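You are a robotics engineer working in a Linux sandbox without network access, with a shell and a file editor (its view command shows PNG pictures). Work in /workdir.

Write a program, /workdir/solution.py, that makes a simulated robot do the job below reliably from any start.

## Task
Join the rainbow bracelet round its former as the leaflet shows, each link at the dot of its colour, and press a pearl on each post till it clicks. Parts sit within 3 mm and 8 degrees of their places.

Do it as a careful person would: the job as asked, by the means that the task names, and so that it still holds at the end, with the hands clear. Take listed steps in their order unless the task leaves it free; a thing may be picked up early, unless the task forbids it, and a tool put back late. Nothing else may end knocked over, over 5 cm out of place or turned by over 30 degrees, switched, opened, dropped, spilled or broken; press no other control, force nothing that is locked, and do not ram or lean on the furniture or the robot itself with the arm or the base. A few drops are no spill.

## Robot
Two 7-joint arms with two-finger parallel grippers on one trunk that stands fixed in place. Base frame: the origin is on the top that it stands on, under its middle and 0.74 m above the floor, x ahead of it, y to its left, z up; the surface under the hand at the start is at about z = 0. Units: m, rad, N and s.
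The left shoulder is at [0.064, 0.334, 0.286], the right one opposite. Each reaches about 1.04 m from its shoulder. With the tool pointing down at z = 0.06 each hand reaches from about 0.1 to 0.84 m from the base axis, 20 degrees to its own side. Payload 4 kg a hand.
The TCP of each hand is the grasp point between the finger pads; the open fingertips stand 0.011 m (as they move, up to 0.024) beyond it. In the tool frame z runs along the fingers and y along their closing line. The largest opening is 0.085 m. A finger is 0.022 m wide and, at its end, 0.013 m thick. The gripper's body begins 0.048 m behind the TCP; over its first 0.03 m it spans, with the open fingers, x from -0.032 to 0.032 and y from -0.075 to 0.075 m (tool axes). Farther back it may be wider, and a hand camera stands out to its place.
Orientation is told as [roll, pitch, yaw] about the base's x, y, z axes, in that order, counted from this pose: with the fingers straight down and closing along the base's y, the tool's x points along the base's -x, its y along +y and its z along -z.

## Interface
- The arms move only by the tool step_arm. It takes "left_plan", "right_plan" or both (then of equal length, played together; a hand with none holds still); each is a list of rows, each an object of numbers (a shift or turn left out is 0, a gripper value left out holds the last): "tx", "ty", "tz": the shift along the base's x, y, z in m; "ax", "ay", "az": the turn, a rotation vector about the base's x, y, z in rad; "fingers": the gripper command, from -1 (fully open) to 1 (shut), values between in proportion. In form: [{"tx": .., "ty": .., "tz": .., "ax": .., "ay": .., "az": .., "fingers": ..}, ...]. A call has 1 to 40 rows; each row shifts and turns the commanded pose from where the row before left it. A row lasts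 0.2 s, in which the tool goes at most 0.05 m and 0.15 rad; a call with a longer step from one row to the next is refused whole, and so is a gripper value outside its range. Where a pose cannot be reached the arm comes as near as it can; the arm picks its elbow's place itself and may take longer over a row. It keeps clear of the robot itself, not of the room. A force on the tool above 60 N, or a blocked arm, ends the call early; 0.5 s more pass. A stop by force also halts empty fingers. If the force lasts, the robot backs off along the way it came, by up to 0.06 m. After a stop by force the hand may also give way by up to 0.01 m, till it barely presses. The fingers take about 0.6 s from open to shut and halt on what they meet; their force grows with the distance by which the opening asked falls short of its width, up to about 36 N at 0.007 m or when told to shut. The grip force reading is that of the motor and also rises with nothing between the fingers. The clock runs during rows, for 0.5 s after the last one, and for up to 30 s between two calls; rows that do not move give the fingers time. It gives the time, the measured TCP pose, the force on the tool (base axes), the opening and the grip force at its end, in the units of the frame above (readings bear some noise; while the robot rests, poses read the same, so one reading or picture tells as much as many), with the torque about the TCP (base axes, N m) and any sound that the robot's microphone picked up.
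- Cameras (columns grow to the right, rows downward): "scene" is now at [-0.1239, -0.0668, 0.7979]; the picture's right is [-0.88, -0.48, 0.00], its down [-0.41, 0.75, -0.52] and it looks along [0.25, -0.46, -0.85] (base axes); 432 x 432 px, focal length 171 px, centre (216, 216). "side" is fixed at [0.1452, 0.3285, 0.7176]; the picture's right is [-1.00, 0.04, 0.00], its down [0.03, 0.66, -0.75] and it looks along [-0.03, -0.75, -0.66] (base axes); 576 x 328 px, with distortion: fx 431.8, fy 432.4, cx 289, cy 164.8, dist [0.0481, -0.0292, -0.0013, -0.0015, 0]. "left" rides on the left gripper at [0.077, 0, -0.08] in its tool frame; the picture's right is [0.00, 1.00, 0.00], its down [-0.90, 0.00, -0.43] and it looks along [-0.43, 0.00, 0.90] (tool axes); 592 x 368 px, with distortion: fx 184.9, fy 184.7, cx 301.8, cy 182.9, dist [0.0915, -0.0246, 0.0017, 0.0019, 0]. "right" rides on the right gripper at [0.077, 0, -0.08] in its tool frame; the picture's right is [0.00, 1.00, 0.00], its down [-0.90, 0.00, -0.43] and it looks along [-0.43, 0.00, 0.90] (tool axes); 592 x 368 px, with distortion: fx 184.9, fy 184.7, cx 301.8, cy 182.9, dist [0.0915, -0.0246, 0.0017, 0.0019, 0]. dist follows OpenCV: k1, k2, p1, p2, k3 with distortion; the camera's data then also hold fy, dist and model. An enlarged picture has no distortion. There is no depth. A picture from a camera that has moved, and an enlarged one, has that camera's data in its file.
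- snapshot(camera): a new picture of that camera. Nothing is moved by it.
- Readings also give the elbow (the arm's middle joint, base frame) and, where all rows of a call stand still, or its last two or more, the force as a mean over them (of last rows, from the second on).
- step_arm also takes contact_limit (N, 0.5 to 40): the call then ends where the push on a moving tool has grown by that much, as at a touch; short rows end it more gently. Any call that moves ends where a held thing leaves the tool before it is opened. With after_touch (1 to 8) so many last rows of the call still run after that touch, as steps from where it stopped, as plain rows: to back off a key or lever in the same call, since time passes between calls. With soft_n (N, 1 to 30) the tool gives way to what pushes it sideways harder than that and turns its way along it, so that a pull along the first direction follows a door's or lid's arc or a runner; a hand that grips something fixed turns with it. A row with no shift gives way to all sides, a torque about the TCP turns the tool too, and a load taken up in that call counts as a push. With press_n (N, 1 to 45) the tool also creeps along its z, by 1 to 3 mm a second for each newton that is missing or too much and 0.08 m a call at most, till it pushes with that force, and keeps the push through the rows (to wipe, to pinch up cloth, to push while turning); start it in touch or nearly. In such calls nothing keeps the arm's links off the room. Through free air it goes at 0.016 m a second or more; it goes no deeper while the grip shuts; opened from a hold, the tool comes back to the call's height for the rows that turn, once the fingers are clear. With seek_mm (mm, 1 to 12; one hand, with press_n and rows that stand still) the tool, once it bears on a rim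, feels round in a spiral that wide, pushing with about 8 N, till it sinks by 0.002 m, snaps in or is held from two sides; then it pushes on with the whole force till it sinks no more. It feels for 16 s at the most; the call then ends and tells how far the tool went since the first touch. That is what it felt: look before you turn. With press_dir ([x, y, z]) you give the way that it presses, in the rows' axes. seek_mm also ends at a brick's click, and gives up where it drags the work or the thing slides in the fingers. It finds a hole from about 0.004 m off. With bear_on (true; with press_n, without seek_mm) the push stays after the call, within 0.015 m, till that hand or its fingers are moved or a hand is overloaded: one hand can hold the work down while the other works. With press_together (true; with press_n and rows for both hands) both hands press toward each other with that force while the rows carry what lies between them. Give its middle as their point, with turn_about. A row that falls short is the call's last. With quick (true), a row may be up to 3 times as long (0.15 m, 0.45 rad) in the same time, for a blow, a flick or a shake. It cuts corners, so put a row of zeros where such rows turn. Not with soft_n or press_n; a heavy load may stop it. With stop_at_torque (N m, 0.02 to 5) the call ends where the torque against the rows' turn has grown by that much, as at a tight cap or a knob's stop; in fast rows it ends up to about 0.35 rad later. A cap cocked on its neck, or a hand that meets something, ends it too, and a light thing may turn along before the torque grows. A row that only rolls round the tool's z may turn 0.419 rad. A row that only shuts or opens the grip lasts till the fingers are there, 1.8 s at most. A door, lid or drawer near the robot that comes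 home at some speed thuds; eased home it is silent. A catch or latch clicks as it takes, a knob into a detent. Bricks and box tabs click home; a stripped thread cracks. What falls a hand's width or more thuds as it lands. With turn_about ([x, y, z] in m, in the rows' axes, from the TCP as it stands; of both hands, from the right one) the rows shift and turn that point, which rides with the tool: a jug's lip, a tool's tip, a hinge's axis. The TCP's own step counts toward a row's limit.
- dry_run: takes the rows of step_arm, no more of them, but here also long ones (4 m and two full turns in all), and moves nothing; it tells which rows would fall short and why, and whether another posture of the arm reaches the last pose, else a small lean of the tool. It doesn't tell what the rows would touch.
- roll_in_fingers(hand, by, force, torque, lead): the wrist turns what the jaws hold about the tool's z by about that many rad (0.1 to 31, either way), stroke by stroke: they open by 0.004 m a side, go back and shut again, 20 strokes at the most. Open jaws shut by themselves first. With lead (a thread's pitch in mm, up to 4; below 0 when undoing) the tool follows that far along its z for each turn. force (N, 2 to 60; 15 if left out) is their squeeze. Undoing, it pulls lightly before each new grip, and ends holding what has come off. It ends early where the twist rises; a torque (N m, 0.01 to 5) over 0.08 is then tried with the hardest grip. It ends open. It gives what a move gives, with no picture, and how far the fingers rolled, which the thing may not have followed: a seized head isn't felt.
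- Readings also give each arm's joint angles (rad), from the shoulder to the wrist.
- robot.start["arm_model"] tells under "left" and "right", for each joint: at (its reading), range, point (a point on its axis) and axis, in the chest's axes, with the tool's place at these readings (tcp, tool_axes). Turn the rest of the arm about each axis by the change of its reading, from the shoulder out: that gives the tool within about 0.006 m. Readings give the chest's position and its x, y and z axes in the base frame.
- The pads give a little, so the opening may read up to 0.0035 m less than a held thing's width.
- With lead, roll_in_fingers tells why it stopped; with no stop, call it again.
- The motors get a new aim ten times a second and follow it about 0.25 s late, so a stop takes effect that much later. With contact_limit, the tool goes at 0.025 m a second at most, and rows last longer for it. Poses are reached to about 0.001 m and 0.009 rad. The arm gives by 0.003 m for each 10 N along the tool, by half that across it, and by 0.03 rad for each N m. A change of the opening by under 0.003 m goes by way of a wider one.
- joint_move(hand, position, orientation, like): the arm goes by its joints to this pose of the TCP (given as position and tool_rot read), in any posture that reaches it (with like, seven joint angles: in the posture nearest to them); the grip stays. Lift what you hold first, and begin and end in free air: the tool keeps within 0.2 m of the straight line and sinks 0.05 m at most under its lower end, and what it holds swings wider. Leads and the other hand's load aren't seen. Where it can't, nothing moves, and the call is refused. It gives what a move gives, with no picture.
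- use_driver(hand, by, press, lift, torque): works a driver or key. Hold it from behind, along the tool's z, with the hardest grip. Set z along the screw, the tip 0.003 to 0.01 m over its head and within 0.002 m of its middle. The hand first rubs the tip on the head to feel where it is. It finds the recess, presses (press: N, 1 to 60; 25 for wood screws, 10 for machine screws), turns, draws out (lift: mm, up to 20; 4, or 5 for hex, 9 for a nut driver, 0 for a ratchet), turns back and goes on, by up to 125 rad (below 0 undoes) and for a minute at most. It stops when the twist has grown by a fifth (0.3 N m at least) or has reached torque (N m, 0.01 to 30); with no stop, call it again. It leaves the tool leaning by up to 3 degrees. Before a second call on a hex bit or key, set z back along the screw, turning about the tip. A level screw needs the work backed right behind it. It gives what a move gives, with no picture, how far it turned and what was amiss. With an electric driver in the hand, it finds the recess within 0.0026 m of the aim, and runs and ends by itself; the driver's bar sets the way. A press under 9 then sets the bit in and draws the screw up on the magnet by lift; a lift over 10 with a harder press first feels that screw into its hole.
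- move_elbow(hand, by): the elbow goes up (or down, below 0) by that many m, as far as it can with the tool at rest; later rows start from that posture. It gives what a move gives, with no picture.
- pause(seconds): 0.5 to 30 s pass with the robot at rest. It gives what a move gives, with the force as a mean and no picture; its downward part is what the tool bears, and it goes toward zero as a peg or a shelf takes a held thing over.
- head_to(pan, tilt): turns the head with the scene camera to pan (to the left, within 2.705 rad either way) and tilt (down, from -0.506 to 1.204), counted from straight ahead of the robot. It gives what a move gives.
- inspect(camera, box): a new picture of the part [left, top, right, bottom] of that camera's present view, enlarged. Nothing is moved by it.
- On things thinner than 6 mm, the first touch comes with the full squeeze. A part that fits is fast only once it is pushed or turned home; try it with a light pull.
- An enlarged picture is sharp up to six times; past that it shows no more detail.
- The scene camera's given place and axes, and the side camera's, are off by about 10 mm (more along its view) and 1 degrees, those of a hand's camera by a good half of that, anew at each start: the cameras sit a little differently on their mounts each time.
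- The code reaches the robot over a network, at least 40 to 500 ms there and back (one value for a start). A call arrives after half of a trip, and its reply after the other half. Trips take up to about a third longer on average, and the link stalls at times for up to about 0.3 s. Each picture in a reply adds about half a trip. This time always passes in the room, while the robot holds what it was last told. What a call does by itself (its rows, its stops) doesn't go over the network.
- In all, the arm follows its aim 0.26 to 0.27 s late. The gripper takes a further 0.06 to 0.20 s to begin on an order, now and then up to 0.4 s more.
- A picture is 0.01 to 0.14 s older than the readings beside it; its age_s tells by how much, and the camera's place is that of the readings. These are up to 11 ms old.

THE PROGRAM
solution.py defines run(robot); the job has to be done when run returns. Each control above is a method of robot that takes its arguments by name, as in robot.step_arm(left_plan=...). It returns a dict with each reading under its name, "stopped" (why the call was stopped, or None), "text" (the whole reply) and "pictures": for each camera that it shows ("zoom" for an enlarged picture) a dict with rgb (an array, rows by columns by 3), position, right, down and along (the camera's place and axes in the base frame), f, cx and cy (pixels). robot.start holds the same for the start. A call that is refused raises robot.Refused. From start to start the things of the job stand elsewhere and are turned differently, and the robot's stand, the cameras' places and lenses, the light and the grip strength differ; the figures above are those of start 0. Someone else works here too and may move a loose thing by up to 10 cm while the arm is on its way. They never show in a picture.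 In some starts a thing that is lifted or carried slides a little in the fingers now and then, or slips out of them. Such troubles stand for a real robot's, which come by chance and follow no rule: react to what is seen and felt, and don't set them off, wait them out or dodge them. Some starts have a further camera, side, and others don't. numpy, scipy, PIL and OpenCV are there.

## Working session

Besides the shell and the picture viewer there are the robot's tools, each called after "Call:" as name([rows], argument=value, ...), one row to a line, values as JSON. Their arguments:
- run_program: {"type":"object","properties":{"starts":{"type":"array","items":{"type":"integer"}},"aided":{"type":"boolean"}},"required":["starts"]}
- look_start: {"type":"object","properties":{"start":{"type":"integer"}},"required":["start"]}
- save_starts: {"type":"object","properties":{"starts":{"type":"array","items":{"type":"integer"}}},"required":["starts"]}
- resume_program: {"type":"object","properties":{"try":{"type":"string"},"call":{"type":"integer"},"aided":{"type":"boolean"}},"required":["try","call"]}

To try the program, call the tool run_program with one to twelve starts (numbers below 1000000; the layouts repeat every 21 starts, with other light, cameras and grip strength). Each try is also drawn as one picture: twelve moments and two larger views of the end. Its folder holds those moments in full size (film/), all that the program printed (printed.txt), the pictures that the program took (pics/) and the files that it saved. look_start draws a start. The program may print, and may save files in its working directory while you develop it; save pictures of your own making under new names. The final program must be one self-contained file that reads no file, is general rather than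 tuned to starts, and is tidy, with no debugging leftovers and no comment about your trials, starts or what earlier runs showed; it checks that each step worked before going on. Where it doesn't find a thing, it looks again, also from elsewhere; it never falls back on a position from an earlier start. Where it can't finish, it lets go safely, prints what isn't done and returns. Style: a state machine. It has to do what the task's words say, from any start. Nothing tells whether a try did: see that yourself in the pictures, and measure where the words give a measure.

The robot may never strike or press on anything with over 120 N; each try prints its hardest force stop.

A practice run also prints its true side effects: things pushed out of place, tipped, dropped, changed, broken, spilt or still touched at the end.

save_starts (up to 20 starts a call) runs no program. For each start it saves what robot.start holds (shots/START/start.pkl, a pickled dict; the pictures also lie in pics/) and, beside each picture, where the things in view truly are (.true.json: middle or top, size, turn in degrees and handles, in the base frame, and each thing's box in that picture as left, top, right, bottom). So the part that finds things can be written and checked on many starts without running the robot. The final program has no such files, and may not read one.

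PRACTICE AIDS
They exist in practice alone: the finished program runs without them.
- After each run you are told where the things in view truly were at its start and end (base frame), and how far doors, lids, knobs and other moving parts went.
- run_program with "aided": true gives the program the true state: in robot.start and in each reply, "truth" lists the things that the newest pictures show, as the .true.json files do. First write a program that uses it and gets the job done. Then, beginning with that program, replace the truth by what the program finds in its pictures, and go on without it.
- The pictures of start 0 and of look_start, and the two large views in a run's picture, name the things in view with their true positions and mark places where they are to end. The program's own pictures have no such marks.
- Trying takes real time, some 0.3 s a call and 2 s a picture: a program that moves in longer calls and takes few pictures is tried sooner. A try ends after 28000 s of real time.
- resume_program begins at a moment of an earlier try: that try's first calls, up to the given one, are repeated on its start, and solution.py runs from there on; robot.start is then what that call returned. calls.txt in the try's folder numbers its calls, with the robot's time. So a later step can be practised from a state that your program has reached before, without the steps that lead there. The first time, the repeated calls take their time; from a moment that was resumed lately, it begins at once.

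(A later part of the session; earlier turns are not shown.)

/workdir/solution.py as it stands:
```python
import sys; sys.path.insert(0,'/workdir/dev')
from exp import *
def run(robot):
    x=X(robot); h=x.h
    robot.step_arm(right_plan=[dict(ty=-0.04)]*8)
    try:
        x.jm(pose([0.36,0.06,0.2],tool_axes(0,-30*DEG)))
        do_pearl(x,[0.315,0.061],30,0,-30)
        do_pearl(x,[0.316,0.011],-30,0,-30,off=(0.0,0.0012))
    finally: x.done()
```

```bash
cd /workdir && ls -la . dev dev/src && cat dev/build.py
```

```text
.:
total 48
drwxr-xr-x  8 agent agent 4096 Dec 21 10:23 .
drwxr-xr-x 22 root  root  4096 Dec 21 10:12 ..
drwxr-xr-x  4 agent agent 4096 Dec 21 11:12 dev
drwxr-xr-x  2 agent agent 4096 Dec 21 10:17 my
drwxr-xr-x  2 agent agent 4096 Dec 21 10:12 pics
drwxr-xr-x 17 agent agent 4096 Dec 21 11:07 runs
drwxr-xr-x 29 agent agent 4096 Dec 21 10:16 shots
-rw-r--r--  1 agent agent  344 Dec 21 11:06 solution.py
drwxr-xr-x  3 agent agent 4096 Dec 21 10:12 start0
-rw-r--r--  1 agent agent  679 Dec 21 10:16 tools_lay.py

dev:
total 124
drwxr-xr-x 4 agent agent  4096 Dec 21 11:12 .
drwxr-xr-x 8 agent agent  4096 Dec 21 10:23 ..
drwxr-xr-x 2 agent agent  4096 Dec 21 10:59 __pycache__
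-rw-r--r-- 1 agent agent   208 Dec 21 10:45 build.py
-rw-r--r-- 1 agent agent  3204 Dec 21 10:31 cal1.py
-rw-r--r-- 1 agent agent   244 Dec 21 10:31 cal8.pkl
-rw-r--r-- 1 agent agent   358 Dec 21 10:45 cal8b.pkl
-rw-r--r-- 1 agent agent  1909 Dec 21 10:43 cols.py
-rw-r--r-- 1 agent agent 36261 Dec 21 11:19 core.py
-rw-r--r-- 1 agent agent  4878 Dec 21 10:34 dims.py
-rw-r--r-- 1 agent agent  3132 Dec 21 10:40 dims2.py
-rw-r--r-- 1 agent agent  6302 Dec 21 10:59 exp.py
-rw-r--r-- 1 agent agent   989 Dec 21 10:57 lay.py
-rw-r--r-- 1 agent agent  5217 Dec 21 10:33 lib.py
-rw-r--r-- 1 agent agent   673 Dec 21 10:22 mont.py
drwxr-xr-x 2 agent agent  4096 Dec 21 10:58 src
-rw-r--r-- 1 agent agent   762 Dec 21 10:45 t1.py
-rw-r--r-- 1 agent agent   609 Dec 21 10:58 t2.py
-rw-r--r-- 1 agent agent  1465 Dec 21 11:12 t3.py
-rw-r--r-- 1 agent agent   509 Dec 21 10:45 viz.py

dev/src:
total 52
drwxr-xr-x 2 agent agent  4096 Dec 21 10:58 .
drwxr-xr-x 4 agent agent  4096 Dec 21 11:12 ..
-rw-r--r-- 1 agent agent 12164 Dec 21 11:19 10_base.py
-rw-r--r-- 1 agent agent 12614 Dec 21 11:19 20_vision.py
-rw-r--r-- 1 agent agent  4203 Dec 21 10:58 25_arm.py
-rw-r--r-- 1 agent agent  7280 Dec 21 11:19 30_hand.py
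import glob,sys
src=''.join(open(f).read() for f in sorted(glob.glob('/workdir/dev/src/*.py')))
open('/workdir/dev/core.py','w').write(src)
if 'final' in sys.argv: open('/workdir/solution.py','w').write(src)
```

```bash
cd /workdir && cat dev/src/10_base.py
```

```text
"""Builds the rainbow bracelet on its former and caps each post with a pearl.

The job is a state machine (class Job). One hand does the work, the other is parked. The hand's
camera is calibrated on the former's dots. Every part is located by fitting its shape to the
edges in enlarged pictures: before the pick, again in the fingers, and once more where it was put.
"""
import functools
import itertools
from collections import namedtuple

import cv2
import numpy as np
from scipy.optimize import least_squares
from scipy.spatial.transform import Rotation

MM = 0.001
DEG = np.pi / 180
UP = np.array([0.0, 0.0, 1.0])

# The kit. Seen from above, the colours run clockwise round the former.
RING_COLOURS = ("red", "orange", "yellow", "green", "blue", "purple")
POST_COLOURS = ("red", "yellow", "blue")
LEAFLET_ORDER = ("blue", "yellow", "orange", "green", "purple")
RING_RADIUS = 36 * MM
CHORD_RADIUS = RING_RADIUS * np.cos(30 * DEG)
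DOT_RING, DOT_RADIUS = 52 * MM, 5.5 * MM
DISC_RADIUS, DISC_HEIGHT = 66 * MM, 12.3 * MM
BOSS_RADIUS, BOSS_HEIGHT = 27.5 * MM, 6 * MM
PIN_HEIGHT = 3 * MM
LINK_HALF_WIDTH, LINK_HEIGHT, TAB_HEIGHT, BODY_ANGLE = 5.95 * MM, 20.7 * MM, 10.5 * MM, 18 * DEG
POST_RADIUS, POST_TIP_RADIUS, POST_HEIGHT, HOLE_RADIUS = 2.5 * MM, 1.5 * MM, 29 * MM, 3 * MM
PEARL_RADIUS, PEARL_HEIGHT, PEARL_SEAT_HEIGHT = 6.66 * MM, 11.3 * MM, 21.3 * MM
FELT_WIDTH, FELT_HEIGHT = 50 * MM, 5 * MM
LEAFLET_WIDTH, LEAFLET_HEIGHT, LEAFLET_DEPTH, LEAFLET_LEAN = 0.42, 0.265, 0.195, 27 * DEG

# Colour: first hue, last hue (degrees), least saturation.
HUES = {"red": (340, 9, 0.42), "orange": (10, 25, 0.56), "yellow": (39, 62, 0.40), "green": (95, 165, 0.27),
        "blue": (216, 242, 0.36), "purple": (248, 300, 0.26), "wood": (20, 40, 0.32)}


# ---------------------------------------------------------------- poses (4 x 4 matrices)

def rotation(vector):
    return Rotation.from_rotvec(vector).as_matrix()


def pose(position=(0, 0, 0), axes=np.eye(3)):
    matrix = np.eye(4)
    matrix[:3, :3], matrix[:3, 3] = axes, position
    return matrix


def shift(x=0.0, y=0.0, z=0.0):
    return pose((x, y, z))


def turn(x=0.0, y=0.0, z=0.0):
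    return pose(axes=rotation([x, y, z]))


def inverse(matrix):
    return pose(-matrix[:3, :3].T @ matrix[:3, 3], matrix[:3, :3].T)


def apply(matrix, points):
    return np.asarray(points) @ matrix[:3, :3].T + matrix[:3, 3]


def difference(start, end):
    """The shift and the rotation vector that lead from one pose to another, in base axes."""
    return end[:3, 3] - start[:3, 3], Rotation.from_matrix(end[:3, :3] @ start[:3, :3].T).as_rotvec()


def interpolate(start, end, length, angle):
    """Poses after start up to end, at most that length and angle apart."""
    move, spin = difference(start, end)
    count = int(max(1, np.ceil(norm(move) / length), np.ceil(norm(spin) / angle)))
    return [pose(start[:3, 3] + move * k / count, rotation(spin * k / count) @ start[:3, :3])
            for k in range(1, count + 1)]


def norm(vectors):
    return np.linalg.norm(vectors, axis=-1)


def unit(vectors):
    return vectors / (norm(vectors)[..., None] + 1e-12)


def polar(radius, angle, z=0.0):
    radius, angle, z = np.broadcast_arrays(radius, angle, z)
    return np.stack([radius * np.cos(angle), radius * np.sin(angle), z], -1)


def bearing(vector):
    return np.arctan2(vector[1], vector[0])


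def wrap(angle):
    return (angle + np.pi) % (2 * np.pi) - np.pi


def tilt(matrix):
    return np.arccos(np.clip(matrix[2, 2], -1, 1))


def prism_distance(flat, z, bottom, top):
    """Signed distance to an upright prism, given the signed distance to its ground plan."""
    tall = np.maximum(bottom - z, z - top)
    return np.hypot(np.maximum(flat, 0), np.maximum(tall, 0)) + np.minimum(np.maximum(flat, tall), 0)


def cylinder_distance(points, centre, radius, bottom, top):
    return prism_distance(norm(points[..., :2] - centre[:2]) - radius, points[..., 2], bottom, top)


def box_distance(points, centre, half_sizes):
    excess = np.abs(points - centre) - half_sizes
    return norm(np.maximum(excess, 0)) + np.minimum(excess.max(-1), 0)


def capsule_distance(points, start, end, radius):
    along = np.clip((points - start) @ (end - start) / ((end - start) @ (end - start)), 0, 1)
    return norm(points - start - along[..., None] * (end - start)) - radius


# ---------------------------------------------------------------- shapes of the parts

# A way to hold a part: the closing line, the point held, the width there, and how far the fingers'
# lowest corner stays over the foot of the upright part (None: only for a part that has fallen over).
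Grip = namedtuple("Grip", "name axis point width low")


class LinkShape:
    """An arc of the ring. Origin: at its foot, midway between its posts or holes; x points outward."""

    middle = np.array([2.4 * MM, 0, LINK_HEIGHT / 2])
    arc_centre = np.array([-CHORD_RADIUS, 0, 0])
    joints = np.array([[0, -RING_RADIUS / 2, 0], [0, RING_RADIUS / 2, 0]])

    def __init__(self, has_posts):
        self.has_posts = has_posts
        self.tab = (0.0, TAB_HEIGHT) if has_posts else (TAB_HEIGHT, LINK_HEIGHT)
        self.radii = (RING_RADIUS - LINK_HALF_WIDTH, RING_RADIUS + LINK_HALF_WIDTH)
        self.fixed_curves = self._fixed_curves()
        self.pieces = self._convex_pieces()
        self.corners = np.concatenate(self.pieces)
        self.radius = norm(self.corners - self.middle).max()
        length = RING_RADIUS + 2 * LINK_HALF_WIDTH
        self.grips = [Grip("across", [1, 0, 0], [3.6 * MM, 0, LINK_HEIGHT], 14.4 * MM, 8.5 * MM)]
        if has_posts:
            self.grips += [Grip("by its posts", [0, 1, 0], [0, 0, 21 * MM], RING_RADIUS + 2 * POST_RADIUS, 13 * MM),
                           Grip("by its ends", [0, 1, 0], [0, 0, 7 * MM], length, None)]
        else:
            self.grips += [Grip("by its ends", [0, 1, 0], [0, 0, 17 * MM], length, 10.5 * MM)]

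    def _on_arc(self, radius, angle, z):
        return self.arc_centre + polar(radius, angle, z)

    def _fixed_curves(self):
        curves = [self._on_arc(radius, np.linspace(-BODY_ANGLE, BODY_ANGLE, 15), z)
                  for radius in self.radii for z in (0, LINK_HEIGHT)]
        step_end = LINK_HEIGHT if self.has_posts else 0.0
        for side, joint in zip((-1, 1), self.joints):
            for z in self.tab:
                curves += [self._on_arc(radius, side * np.linspace(BODY_ANGLE, 30 * DEG, 7), z) for radius in self.radii]
                curves.append(joint + polar(LINK_HALF_WIDTH, side * np.linspace(30, 210, 17) * DEG, z))
            curves += [self._on_arc(np.linspace(*self.radii, 9), side * BODY_ANGLE, z) for z in (step_end, TAB_HEIGHT)]
            curves += [self._on_arc(radius, side * BODY_ANGLE, np.linspace(step_end, TAB_HEIGHT, 9)) for radius in self.radii]
            if not self.has_posts:
                curves += [joint + polar(HOLE_RADIUS, np.linspace(0, 2 * np.pi, 21), z) for z in self.tab]
        return curves

    def _convex_pieces(self):
        def sector(first, last, heights):
            return np.array([self._on_arc(r, a, z) for r in self.radii for a in (first, last) for z in heights])

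        cuts = np.linspace(-BODY_ANGLE, BODY_ANGLE, 4)
        pieces = [sector(a, b, (0, LINK_HEIGHT)) for a, b in zip(cuts, cuts[1:])]
        for side, joint in zip((-1, 1), self.joints):
            end = [joint + polar(LINK_HALF_WIDTH, side * np.linspace(30, 210, 7) * DEG, z) for z in self.tab]
            pieces.append(np.concatenate([sector(side * BODY_ANGLE, side * 30 * DEG, self.tab)] + end))
            if self.has_posts:
                pieces.append(np.concatenate([joint + polar(POST_RADIUS, np.arange(8) * 45 * DEG, z)
                                              for z in (TAB_HEIGHT, POST_HEIGHT)]))
        return pieces

    @property
    def coloured_pieces(self):
        return [piece for piece in self.pieces if piece[:, 2].max() <= LINK_HEIGHT]

    def distance(self, points):
        x, y, z = points[..., 0], np.abs(points[..., 1]), points[..., 2]
        radius, angle = np.hypot(x + CHORD_RADIUS, y), np.arctan2(y, x + CHORD_RADIUS)
        band, from_joint = np.abs(radius - RING_RADIUS) - LINK_HALF_WIDTH, np.hypot(x, y - RING_RADIUS / 2)
        tabs = prism_distance(np.where(angle < 30 * DEG, band, from_joint - LINK_HALF_WIDTH), z, *self.tab)
        body = prism_distance(np.maximum(band, (angle - BODY_ANGLE) * radius), z, 0, LINK_HEIGHT)
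        if self.has_posts:
            return np.minimum(np.minimum(tabs, body), prism_distance(from_joint - POST_RADIUS, z, 0, POST_HEIGHT - MM))
        return np.maximum(np.minimum(tabs, body), HOLE_RADIUS - from_joint)

    def contour(self, eye):
        """The edges seen from eye: points, tangents, and which of them border on the link's colour."""
        curves, steel = list(self.fixed_curves), []
        for joint in self.joints:
            heading, reach = bearing(eye - joint), max(norm((eye - joint)[:2]), 7 * MM)
            for side in (-1, 1):
                graze = heading + side * np.arccos(LINK_HALF_WIDTH / reach)
                if wrap(graze * np.sign(joint[1]) - 120 * DEG) ** 2 < (90 * DEG) ** 2:
                    curves.append(joint + polar(LINK_HALF_WIDTH, graze, np.linspace(*self.tab, 9)))
                if self.has_posts:
                    graze = heading + side * np.arccos(POST_RADIUS / reach)
                    steel.append(joint + polar(POST_RADIUS, graze, np.linspace(TAB_HEIGHT, POST_HEIGHT - MM, 13)))
            if self.has_posts:
                steel.append(joint + polar(POST_TIP_RADIUS, np.linspace(0, 2 * np.pi, 11), POST_HEIGHT))
        points = np.concatenate([(c[1:] + c[:-1]) / 2 for c in curves + steel])
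        tangents = unit(np.concatenate([c[1:] - c[:-1] for c in curves + steel]))
        coloured = np.arange(len(points)) < sum(len(c) - 1 for c in curves)
        sight = points[:, None] + unit(eye - points)[:, None] * (np.geomspace(0.6, 50, 24) * MM)[:, None]
        seen = self.distance(sight).min(1) > -0.15 * MM
        return points[seen], tangents[seen], coloured[seen]


class PearlShape:
    """A rounded barrel with its hole below. Origin: the middle of its foot."""

    middle = np.array([0, 0, PEARL_HEIGHT / 2])
    profile = np.array([[4.68, 0], [5.6, 0.7], [6.2, 1.6], [6.56, 3], [6.66, 5], [6.61, 7], [6.4, 8.2], [5.95, 9.2],
                        [5.2, 10.1], [4.27, 10.7], [2.54, 11.15], [0, 11.3]]) * MM
    radius = 8 * MM
    grips = [Grip("by its sides", [0, 1, 0], [0, 0, 6 * MM], 2 * PEARL_RADIUS, 1.6 * MM)]

    def __init__(self):
        self.corners = np.concatenate([polar(r, np.arange(12) * 30 * DEG, z) for r, z in self.profile])

    def distance(self, points):
        rounding = 2.5 * MM
        return cylinder_distance(points, np.zeros(2), PEARL_RADIUS - rounding, rounding, PEARL_HEIGHT - rounding) - rounding

    def contour(self, eye):
        sight = unit(eye - self.middle)
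        across = unit(np.cross(sight, UP + [1e-3, 0, 0]))
        angles = np.arange(60)[:, None] * 6 * DEG
        normals = np.cos(angles) * across + np.sin(angles) * np.cross(sight, across)
        support = np.stack([norm(normals[:, :2]), normals[:, 2]], 1) @ self.profile.T
        radius, z = self.profile[support.argmax(1)].T
        points = polar(radius, np.arctan2(normals[:, 1], normals[:, 0]), z)
        return points, np.cross(normals, sight), np.zeros(len(points), bool)


POST_LINK, HOLE_LINK, PEARL = LinkShape(True), LinkShape(False), PearlShape()


def shape_of(kind):
    return PEARL if kind == "pearl" else POST_LINK if kind in POST_COLOURS else HOLE_LINK


def dot_places(former):
    return apply(former, polar(DOT_RING, -60 * DEG * np.arange(6)))


def seat_of(former, colour):
    return former @ turn(z=-60 * DEG * RING_COLOURS.index(colour)) @ shift(x=CHORD_RADIUS)


def pearl_seats(former):
    return [former @ pose(polar(RING_RADIUS, (30 - 60 * post) * DEG, PEARL_SEAT_HEIGHT)) for post in range(6)]


def resting(shape, place, floor):
    """The pose, moved up or down so that the part stands on a floor of that height."""
    return shift(z=floor - apply(place, shape.corners)[:, 2].min()) @ place
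```

```bash
cd /workdir && cat dev/src/20_vision.py
```

```text
# ---------------------------------------------------------------- pictures

class View:
    """A picture with its camera. The mount (shift, rotation vector) corrects the camera's told pose."""

    def __init__(self, picture, mount=np.zeros(6)):
        self.rgb = np.ascontiguousarray(picture["rgb"])
        self.height, self.width = self.rgb.shape[:2]
        left, _, right = np.linalg.svd(np.array([picture["right"], picture["down"], picture["along"]]).T)
        self.told = pose(picture["position"], left @ right)
        self.focal = np.array([picture["f"], picture.get("fy") or picture["f"]])
        self.centre = np.array([picture["cx"], picture["cy"]]) - 0.5
        self.distortion = np.zeros(5) if picture.get("dist") is None else np.array(picture["dist"], float)
        self._hsv = self._gradients = None
        self.tool, self.covered = None, lambda points, eye: np.zeros(len(points), bool)
        self.remount(mount)

    def remount(self, mount):
        self.camera = self.told @ pose(mount[:3], rotation(mount[3:]))
        self.eye = self.camera[:3, 3]

    def project(self, points):
        """Pixels of points; those behind the camera land far outside the picture."""
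        local = (np.asarray(points) - self.eye) @ self.camera[:3, :3]
        ahead = local[..., 2] > 0.3 * norm(local)
        depth = np.where(ahead, local[..., 2], 1.0)
        x, y = local[..., 0] / depth, local[..., 1] / depth
        if self.distortion.any():
            k1, k2, p1, p2, k3 = self.distortion
            r2 = x * x + y * y
            ahead = ahead & (r2 < 4.0)
            gain = 1 + r2 * (k1 + r2 * (k2 + r2 * k3))
            x, y = x * gain + 2 * p1 * x * y + p2 * (r2 + 2 * x * x), y * gain + p1 * (r2 + 2 * y * y) + 2 * p2 * x * y
        return np.where(ahead[..., None], np.stack([x, y], -1) * self.focal + self.centre, -1e4)

    def rays(self, pixels):
        flat = (np.asarray(pixels, float).reshape(-1, 1, 2) - self.centre) / self.focal
        flat = cv2.undistortPoints(flat, np.eye(3), self.distortion).reshape(np.shape(pixels))
        return unit(np.concatenate([flat, np.ones_like(flat[..., :1])], -1)) @ self.camera[:3, :3].T

    def on_plane(self, pixels, z):
        rays = self.rays(pixels)
        return self.eye + rays * ((z - self.eye[2]) / np.minimum(rays[..., 2], -0.02))[..., None]

    def pixels_per_metre(self, point):
        return self.focal[0] / max((point - self.eye) @ self.camera[:3, 2], 0.02)

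    def box_round(self, point, span):
        """The part of the picture round a point that shows about span metres from top to bottom."""
        size = np.array([self.width, self.height])
        half = size / 2 * np.clip(span * self.pixels_per_metre(point) / self.height, 1 / 6, 1)
        centre = np.clip(self.project(point), half, size - half)
        return np.round(np.r_[centre - half, centre + half]).astype(int).tolist()

    def contains(self, pixels, border=2):
        return ((pixels >= border) & (pixels < np.array([self.width, self.height]) - 1 - border)).all(-1)

    @staticmethod
    def sample(image, pixels):
        pixels = np.asarray(pixels, np.float32)
        if pixels.ndim == 2:
            return View.sample(image, pixels[None])[0]
        return cv2.remap(image, pixels[..., 0], pixels[..., 1], cv2.INTER_LINEAR)

    @property
    def hsv(self):
        if self._hsv is None:
            self._hsv = cv2.cvtColor(cv2.GaussianBlur(self.rgb.astype(np.float32) / 255, (0, 0), 0.6), cv2.COLOR_RGB2HSV)
        return self._hsv

    def mask(self, colour):
        first, last, saturation = HUES[colour]
        hue, sat, value = cv2.split(self.hsv)
        return (((hue - first) % 360 <= (last - first) % 360) & (sat > saturation) & (sat * value > 0.06)).astype(np.uint8)

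    def edges(self, pixels, normals, reach):
        """Along each normal: the offsets tried, and the strength (0 to 1) of a like-directed edge at each."""
        if self._gradients is None:
            image = cv2.GaussianBlur(np.log(self.rgb.astype(np.float32) + 40), (0, 0), 1.0)
            self._gradients = [cv2.Sobel(image, cv2.CV_32F, dx, 1 - dx, scale=1 / 8) for dx in (1, 0)]
        step = 0.5
        offsets = np.arange(-np.ceil(reach / step) - 1, np.ceil(reach / step) + 2) * step
        places = pixels[:, None] + normals[:, None] * offsets[:, None]
        gx, gy = (cv2.remap(g, *places.astype(np.float32).transpose(2, 0, 1), cv2.INTER_CUBIC) for g in self._gradients)
        nx, ny = normals.T[:, :, None, None]
        across, along = norm(gx * nx + gy * ny), norm(gy * nx - gx * ny)
        before, here, after = across[:, :-2], across[:, 1:-1], across[:, 2:]
        peak = (here > before) & (here >= after)
        fine = np.where(peak, 0.5 * (before - after) / np.minimum(before - 2 * here + after, -1e-9), 0)
        aligned = (here ** 2 / (here ** 2 + along[:, 1:-1] ** 2 + 1e-12)) ** 3
        return offsets[1:-1] + step * fine, peak * aligned * here ** 2 / (here ** 2 + 0.045 ** 2), places[:, 1:-1]


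def match_edges(view, points, tangents, spread, allowed=None):
    """For model edge points: their pixels, normals, the offset to the nearest edge seen, and its weight."""
    pixels = view.project(points)
    direction = view.project(points + 0.1 * MM * tangents) - pixels
    normals = unit(direction[:, ::-1] * [1, -1])
    offsets, strength, places = view.edges(pixels, normals, 2.5 * spread)
    if allowed is not None:
        strength = strength * allowed(places)
    likelihood = strength * np.exp(-0.5 * (offsets / spread) ** 2)
    total = likelihood.sum(1)
    sharp = likelihood ** 2
    usable = view.contains(pixels) & (norm(direction) > 0.02 * MM * view.pixels_per_metre(points.mean(0)))
    return pixels, normals, (sharp * offsets).sum(1) / (sharp.sum(1) + 1e-12), usable * total / (total + 0.25), usable


Fit = namedtuple("Fit", "pose score")


def fit_shape(views, kind, start, freedom, spreads=(1.5, 1.0, 0.7, 0.5, 0.35, 0.25, 0.18, 0.18), hidden=None, axes=None):
    """Fit a part's edges to the pictures.

    freedom: how far the part may be from start, as three shifts and three turns along axes (base axes
    if left out). hidden(points, eye) tells which points something else covers. The score is the share
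    of the part's edges that are seen where the fitted pose puts them.
    """
    shape, current, axes = shape_of(kind), start.copy(), np.eye(3) if axes is None else axes
    stiffness = np.diag(1 / np.asarray(freedom, float)) @ np.kron(np.eye(2), axes.T)
    nearby = [None if kind == "pearl" else cv2.dilate(view.mask(kind), np.ones((7, 7), np.uint8)).astype(np.float32)
              for view in views]
    score = 0.0
    for spread in spreads:
        outlines = []
        for view in views:
            points, tangents, coloured = shape.contour(apply(inverse(current), view.eye))
            keep = np.ones(len(points), bool) if hidden is None else ~hidden(apply(current, points), view.eye)
            outlines.append((points[keep], tangents[keep], coloured[keep]))
        for _ in range(2):
            middle = apply(current, shape.middle)
            drift = np.r_[middle - apply(start, shape.middle), difference(start, current)[1]]
            rows, wanted, found, sought = [stiffness], [-stiffness @ drift], 0.0, 0
            for view, near, (points, tangents, coloured) in zip(views, nearby, outlines):
                if len(points) < 6:
                    continue
                points = apply(current, points)
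                width = max(spread * MM * view.pixels_per_metre(middle), 0.9)
                allowed = None if near is None else (
                    lambda places: np.where(coloured[:, None], 0.15 + 0.85 * View.sample(near, places), 1.0))
                pixels, normals, offsets, weights, usable = match_edges(view, points, tangents @ current[:3, :3].T, width, allowed)
                slope = np.stack([((view.project(points + 0.1 * MM * axis) - pixels) * normals).sum(1)
                                  for axis in np.eye(3)], 1) / (0.1 * MM)
                scale = np.sqrt(weights) / (1.5 * width)
                rows.append(np.hstack([slope, np.cross(points - middle, slope)]) * scale[:, None])
                wanted.append(offsets * scale)
                found, sought = found + weights.sum() / 0.8, sought + usable.sum()
            step = np.linalg.lstsq(np.vstack(rows), np.concatenate(wanted), rcond=None)[0]
            current = shift(*(middle + step[:3])) @ turn(*step[3:]) @ shift(*-middle) @ current
            score = found / max(sought, 20)
    return Fit(current, score)


def silhouette(view, pieces, part_pose):
    image = np.zeros((view.height, view.width), np.uint8)
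    pixels = np.round(view.project(apply(part_pose, np.concatenate(pieces))) * 4).astype(np.int32)
    for corners in np.split(pixels, np.cumsum([len(piece) for piece in pieces])[:-1]):
        cv2.fillConvexPoly(image, cv2.convexHull(corners), 1, shift=2)
    return image


def blobs(mask, least=3):
    """Connected patches of a mask: centre, area and the patch's own mask."""
    count, labels, stats, centres = cv2.connectedComponentsWithStats(mask)
    return [(centres[k], stats[k, cv2.CC_STAT_AREA], labels == k) for k in range(1, count)
            if stats[k, cv2.CC_STAT_AREA] >= least]


def plane_area(view, pixel, z):
    """The area of the level plane z that one pixel covers."""
    a, b, c = view.on_plane(pixel + np.array([[0, 0], [1, 0], [0, 1]]), z)
    return norm(np.cross(b - a, c - a))


# ---------------------------------------------------------------- the former

def find_former(view, z=DISC_HEIGHT):
    """The former's pose from its coloured dots, with the pixels of those seen; None if it isn't seen."""
    spots = []
    for index, colour in enumerate(RING_COLOURS):
        for centre, area, _ in blobs(view.mask(colour), 6):
            if 0.4 < area * plane_area(view, centre, z) / (np.pi * DOT_RADIUS ** 2) < 1.7:
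                spots.append((index, centre, view.on_plane(centre, z)))
    wood, best, best_count = view.mask("wood").astype(np.float32), None, 2
    model = dot_places(np.eye(4))
    for (i, _, a), (j, _, b) in itertools.combinations(spots, 2):
        if i == j or abs(norm(b - a) / norm(model[j] - model[i]) - 1) > 0.15:
            continue
        guess = turn(z=bearing(b - a) - bearing(model[j] - model[i]))
        guess[:3, 3] = (a + b) / 2 - apply(guess, (model[i] + model[j]) / 2)
        places = dot_places(guess)
        seen = {k: centre for k, centre, place in spots if norm(place - places[k]) < 7 * MM}
        face = apply(guess, polar(DOT_RING, (30 + 60 * np.arange(6)) * DEG + 12 * DEG))
        if len(seen) > best_count and View.sample(wood, view.project(np.vstack([face, guess[:3, 3]]))).mean() > 0.4:
            best, best_count = (guess, seen), len(seen)
    return best


def calibrate(sightings, former):
    """The camera's mount and the former's pose from (view, dots seen) pairs, and the misfit in pixels."""
    def unpack(x):
        for view, _ in sightings:
            view.remount(x[:6])
        return pose(x[6:9], rotation([0, 0, x[9]]))

    def prior(x):
        return 0.3 * np.r_[x[:3] / (6 * MM), x[3:6] / (0.7 * DEG), (x[8] - DISC_HEIGHT) / (3 * MM)]

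    def centre_misfit(x):
        places = dot_places(unpack(x))
        return np.concatenate([view.project(places[k]) - pixel for view, dots in sightings for k, pixel in dots.items()] + [prior(x)])

    def rim_misfit(x, targets):
        points = apply(unpack(x), rims)
        return np.concatenate([((view.project(points) - pixels) * normals).sum(1) * weights
                               for (view, _), (pixels, normals, weights) in zip(sightings, targets)] + [prior(x)])

    angles = np.arange(24) * 15 * DEG
    rims = (dot_places(np.eye(4))[:, None] + polar(DOT_RADIUS, angles)).reshape(-1, 3)
    tangents = np.tile(polar(1.0, angles + 90 * DEG), (6, 1))
    x = np.r_[np.zeros(6), former[:3, 3], bearing(former[:3, 0])]
    x = least_squares(centre_misfit, x, loss="soft_l1", f_scale=0.5, x_scale=0.01).x
    for spread in (2.0, 1.2):
        former, targets = unpack(x), []
        for view, dots in sightings:
            pixels, normals, offsets, weights, _ = match_edges(view, apply(former, rims), tangents @ former[:3, :3].T, spread)
            targets.append((pixels + normals * offsets[:, None], normals, (weights > 0.4) & np.repeat([k in dots for k in range(6)], 24)))
        solution = least_squares(rim_misfit, x, args=(targets,), loss="cauchy", f_scale=0.4, x_scale=0.01)
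        x = solution.x
    return x[:6], unpack(x), np.median(np.abs(solution.fun[solution.fun != 0]))
```

```bash
cd /workdir && cat dev/src/25_arm.py dev/src/30_hand.py
```

```text
# ---------------------------------------------------------------- the arm's kinematics

class Arm:
    """Forward and inverse kinematics of one arm, for many postures at once."""

    def __init__(self, model, chest):
        self.known = np.array(model["at"])
        self.low, self.high = np.array(model["range"]).T
        self.points, self.axes = apply(chest, model["point"]), unit(np.array(model["axis"])) @ chest[:3, :3].T
        self.tool = chest @ pose(model["tcp"], rotation(Rotation.from_matrix(np.array(model["tool_axes"]).T).as_rotvec()))
        self.foot, self.shoulder = self.points[0] * [1, 1, 0], self.points[1]
        self.crossings = np.cross(np.eye(3), self.axes[:, None])
        self.fan = np.array([[azimuth, 0.5, 0, 1.5, 0, 1.1, 0] for azimuth in np.linspace(-3, 3, 25)])
        self.fan_tips = self.forward(self.fan)[0][:, :3, 3]

    def forward(self, joints):
        """The tool's poses, and a point and the axis of each joint."""
        count = len(joints)
        axes, offset = np.broadcast_to(np.eye(3), (count, 3, 3)), np.zeros((count, 3))
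        points, hinges = np.zeros((count, 7, 3)), np.zeros((count, 7, 3))
        for k, cross in enumerate(self.crossings):
            angle = (joints[:, k] - self.known[k])[:, None, None]
            points[:, k], hinges[:, k] = axes @ self.points[k] + offset, axes @ self.axes[k]
            axes = axes @ (np.eye(3) + np.sin(angle) * cross + (1 - np.cos(angle)) * (cross @ cross))
            offset = points[:, k] - axes @ self.points[k]
        tools = np.tile(np.eye(4), (count, 1, 1))
        tools[:, :3, :3], tools[:, :3, 3] = axes, offset
        return tools @ self.tool, points, hinges

    def slack(self, joints):
        """How far each joint is from its stops; the elbow's stop when stretched is counted as farther."""
        return np.minimum(joints - self.low + [0, 0, 0, 0.1, 0, 0, 0], self.high - joints)

    def follow(self, tools, joints, rounds=25, free=0):
        """Postures near the given ones that reach the poses, elbow high and off the stops; and which do."""
        joints = np.array(joints, float)
        for step in range(rounds):
            reached, points, hinges = self.forward(joints)
            spin = Rotation.from_matrix(tools[:, :3, :3] @ reached[:, :3, :3].transpose(0, 2, 1)).as_rotvec()
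            error = np.hstack([tools[:, :3, 3] - reached[:, :3, 3], 0.3 * spin])
            slope = np.concatenate([np.cross(hinges, reached[:, None, :3, 3] - points), 0.3 * hinges], 2)
            crowded = np.maximum(0.45 - self.slack(joints), 0) * np.sign(self.low + self.high - 2 * joints)
            wish = (0.8 * crowded * (step >= free) - 0.12 * joints * [0, 0, 1, 0, 0, 0, 0]) * (step < rounds - 4)
            wanted = error - np.einsum("nij,ni->nj", slope, wish)
            gram = slope.transpose(0, 2, 1) @ slope + 1e-4 * np.eye(6)
            change = wish + (slope @ np.linalg.solve(gram, wanted[..., None]))[..., 0]
            joints += change * np.minimum(1, 0.6 / (np.abs(change).max(1, keepdims=True) + 1e-9))
            if step < free:
                joints[:, 6] = wrap(joints[:, 6])
                joints[:, :6] = np.clip(joints[:, :6], self.low[:6] + 0.05, self.high[:6] - 0.05)
            else:
                joints = np.clip(joints, self.low + 0.05, self.high - 0.05)
        return joints, norm(error) < 0.5 * MM

    def solve(self, tools):
        """The most natural posture for each pose, and its cost, which is infinite where there is none."""
        wrists = tools[:, :3, 3] - 0.31 * tools[:, :3, 2]
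        seeds = self.fan[norm(wrists[:, None, :2] - self.fan_tips[:, :2]).argmin(1)]
        seeds = np.concatenate([seeds + [0, 0, 0, 0, roll, 0, 0] for roll in (0, 1.4, -1.4)])
        joints, reached = self.follow(np.tile(tools, (3, 1, 1)), seeds, rounds=45, free=15)
        cost = (3 * np.maximum(0.45 - self.slack(joints), 0).sum(1) + 0.4 * np.abs(joints[:, 2]) + 0.1 * np.abs(joints[:, 4])
                + np.maximum(0.4 - np.abs(joints[:, 5]), 0))
        cost = np.where(reached & (np.abs(joints[:, 2]) < 1.5), cost, np.inf).reshape(3, -1)
        return joints.reshape(3, -1, 7)[cost.argmin(0), np.arange(len(tools))], cost.min(0)


# ---------------------------------------------------------------- the hand

FULL_OPENING = 85.3 * MM
PAD_HALF_WIDTH, FINGER_THICKNESS = 11 * MM, 13 * MM
TOOL_DOWN = np.diag([-1.0, 1.0, -1.0])
CAMERA_ON_TOOL = pose((77 * MM, 0, -80.3 * MM), np.array([[0, 1, 0], [-0.9025, 0, -0.4307], [-0.4307, 0, 0.9025]]).T)


class Hindered(Exception):
    """A step could not be made as it was planned."""


class GripLost(Exception):
    """The fingers no longer hold the part as they gripped it."""


def tip_reach(opening):
    """How far the fingertips stand beyond the TCP; their linkage swings them forward as they shut."""
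    return 11 * MM + np.sqrt((57.5 * MM) ** 2 - (37 * MM - (FULL_OPENING - opening) / 2) ** 2) - 44 * MM


def tool_axes(yaw, lean=0.0):
    """The tool pointing down, then leant about its closing line; above 0 it leans to its camera's side."""
    return rotation([0, 0, yaw]) @ TOOL_DOWN @ rotation([0, -lean, 0])


@functools.lru_cache(maxsize=64)
def hand_balls(opening):
    """The hand and wrist in the tool frame, as centres and radii; the fingers are points on their surface."""
    reach = tip_reach(opening)
    half = [(x * PAD_HALF_WIDTH / 3, opening / 2 + y * FINGER_THICKNESS / 3, reach - back * MM, 0)
            for x in range(-3, 4) for y in range(4) for back in (0, 4, 8, 13, 19, 27, 36)
            if back == 0 or abs(x) == 3 or y in (0, 3)]
    half += [(0, opening / 2 + 0.017, reach - 0.046, 0.015), (0, opening / 4 + 0.032, -0.06, 0.024), (0.055, 0.028, -0.145, 0.025)]
    middle = [(0, 0, -0.088, 0.043), (0, 0, -0.115, 0.043), (0.08, 0, -0.09, 0.022), (0.055, 0, -0.145, 0.027), (0, 0, -0.31, 0.062)]
    middle += [(0, 0, z, 0.048) for z in np.linspace(-0.145, -0.28, 6)]
    balls = np.vstack([half, np.array(half) * [1, -1, 1, 1], middle])
    return balls[:, :3], balls[:, 3]


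def hand_cover(tool, opening):
    """A test of which points the fingers and their linkage hide from an eye."""
    reach = tip_reach(opening)
    boxes = np.array([[[-PAD_HALF_WIDTH, opening / 2 + 0.3 * MM, reach - 0.06], [PAD_HALF_WIDTH, opening / 2 + FINGER_THICKNESS, reach]],
                      [[-0.02, opening / 2, -0.09], [0.02, opening / 2 + 0.035, reach - 0.038]],
                      [[-0.035, 0, -0.14], [0.035, 0.06, -0.048]]])

    def hidden(points, eye):
        points, eye = apply(inverse(tool), points), apply(inverse(tool), eye)
        covered = np.zeros(len(points), bool)
        for (low, high), mirror in itertools.product(boxes, ([1, 1, 1], [1, -1, 1])):
            ray = (eye - points) * mirror + 1e-12
            a, b = (low - points * mirror) / ray, (high - points * mirror) / ray
            covered |= np.maximum(np.minimum(a, b).max(1), 0) < np.minimum(np.maximum(a, b).min(1), 1)
        return covered

    return hidden


class Hand:
    """One arm with its gripper and camera. Both hands share the dict of the latest readings."""

    def __init__(self, robot, side, readings):
        self.robot, self.side, self.readings = robot, side, readings
        self.arm = Arm(robot.start["arm_model"][side], pose(readings["chest position"], np.array(readings["chest axes"]).T))
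        self.lens = robot.start["pictures"][side]
        self.mount, self.calibrated = np.zeros(6), False
        self.bias = np.zeros(3)
        self.aim = self.pose
        self.grip_width = None
        self.heard = ""

    def _read(self, name):
        return np.array(self.readings[f"{self.side}_{name}"], float)

    @property
    def pose(self):
        axes = Rotation.from_euler("xyz", self._read("tool_rot")).as_matrix() @ TOOL_DOWN
        return pose(self._read("position") + self.bias, axes)

    @property
    def joints(self):
        return self._read("joint angles")

    @property
    def opening(self):
        return float(self._read("opening"))

    def _note(self, reply):
        self.readings.update(reply)
        self.heard += " ".join(line for line in reply["text"].splitlines() if line.startswith("heard"))
        return reply["stopped"]

    def _arrive(self, goal, stopped):
        """Keep track of the commanded pose, from which rows start, and make sure of the grip."""
        miss, spin = difference(goal, self.pose)
        arrived = not stopped and norm(miss) < 4 * MM and norm(spin) < 0.04
        self.aim = pose(goal[:3, 3] + 0.4 * miss, rotation(0.4 * spin) @ goal[:3, :3]) if arrived else self.pose
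        if self.grip_width is not None and abs(self.opening - self.grip_width) > 3 * MM:
            raise GripLost
        return arrived

    def _play(self, goal, length, **options):
        steps = [self.aim] + interpolate(self.aim, goal, length, 0.1)
        rows = [dict(zip(("tx", "ty", "tz", "ax", "ay", "az"), np.concatenate(difference(a, b)).tolist()))
                for a, b in zip(steps, steps[1:])] + [{}]
        stopped = None
        while rows and not stopped:
            stopped = self._note(self.robot.step_arm(**{f"{self.side}_plan": rows[:40]}, **options))
            rows = rows[40:]
        return self._arrive(goal, stopped), stopped

    def move(self, goal, length=15 * MM):
        """Go straight to a pose."""
        arrived, stopped = self._play(goal, length)
        if not arrived:
            raise Hindered(stopped or "the arm fell short")

    def rise(self, height):
        self.move(shift(z=height) @ self.aim)

    def feel(self, goal, force, length=4 * MM):
        """Go straight toward a pose till something pushes back that hard; tell whether the pose was reached."""
        return self._play(goal, length, contact_limit=force)[0]

    def swing(self, goal, joints):
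        """Go to a pose by the joints, into that posture."""
        angles = Rotation.from_matrix(goal[:3, :3] @ TOOL_DOWN).as_euler("xyz")
        try:
            stopped = self._note(self.robot.joint_move(hand=self.side, position=(goal[:3, 3] - self.bias).tolist(),
                                                       orientation=angles.tolist(), like=joints.tolist()))
        except self.robot.Refused:
            return self.move(goal, 30 * MM)
        if not self._arrive(goal, stopped):
            raise Hindered(stopped or "the arm fell short")

    def rest(self, seconds=0.5):
        self._note(self.robot.pause(seconds=seconds))

    def open(self, opening):
        self.grip_width = None
        command = float(np.clip(1 - 2 * opening / FULL_OPENING, -1, 1))
        self._note(self.robot.step_arm(**{f"{self.side}_plan": [{"fingers": command}, {}, {}]}))

    def grip(self):
        self.open(0.0)
        self.grip_width = self.opening

    def look(self, point=None, span=0.0):
        """A picture; with a point, enlarged so that about span metres round it fit in its height."""
        if point is None:
            view = View(self.robot.snapshot(camera=self.side)["pictures"][self.side], self.mount)
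        else:
            camera = self.pose @ CAMERA_ON_TOOL
            plain = View(dict(self.lens, **dict(zip(("right", "down", "along", "position"), camera[:3].T))), self.mount)
            view = View(self.robot.inspect(camera=self.side, box=plain.box_round(point, span))["pictures"]["zoom"], self.mount)
        view.tool = view.told @ inverse(CAMERA_ON_TOOL)
        view.covered = hand_cover(view.tool, self.opening)
        return view
```

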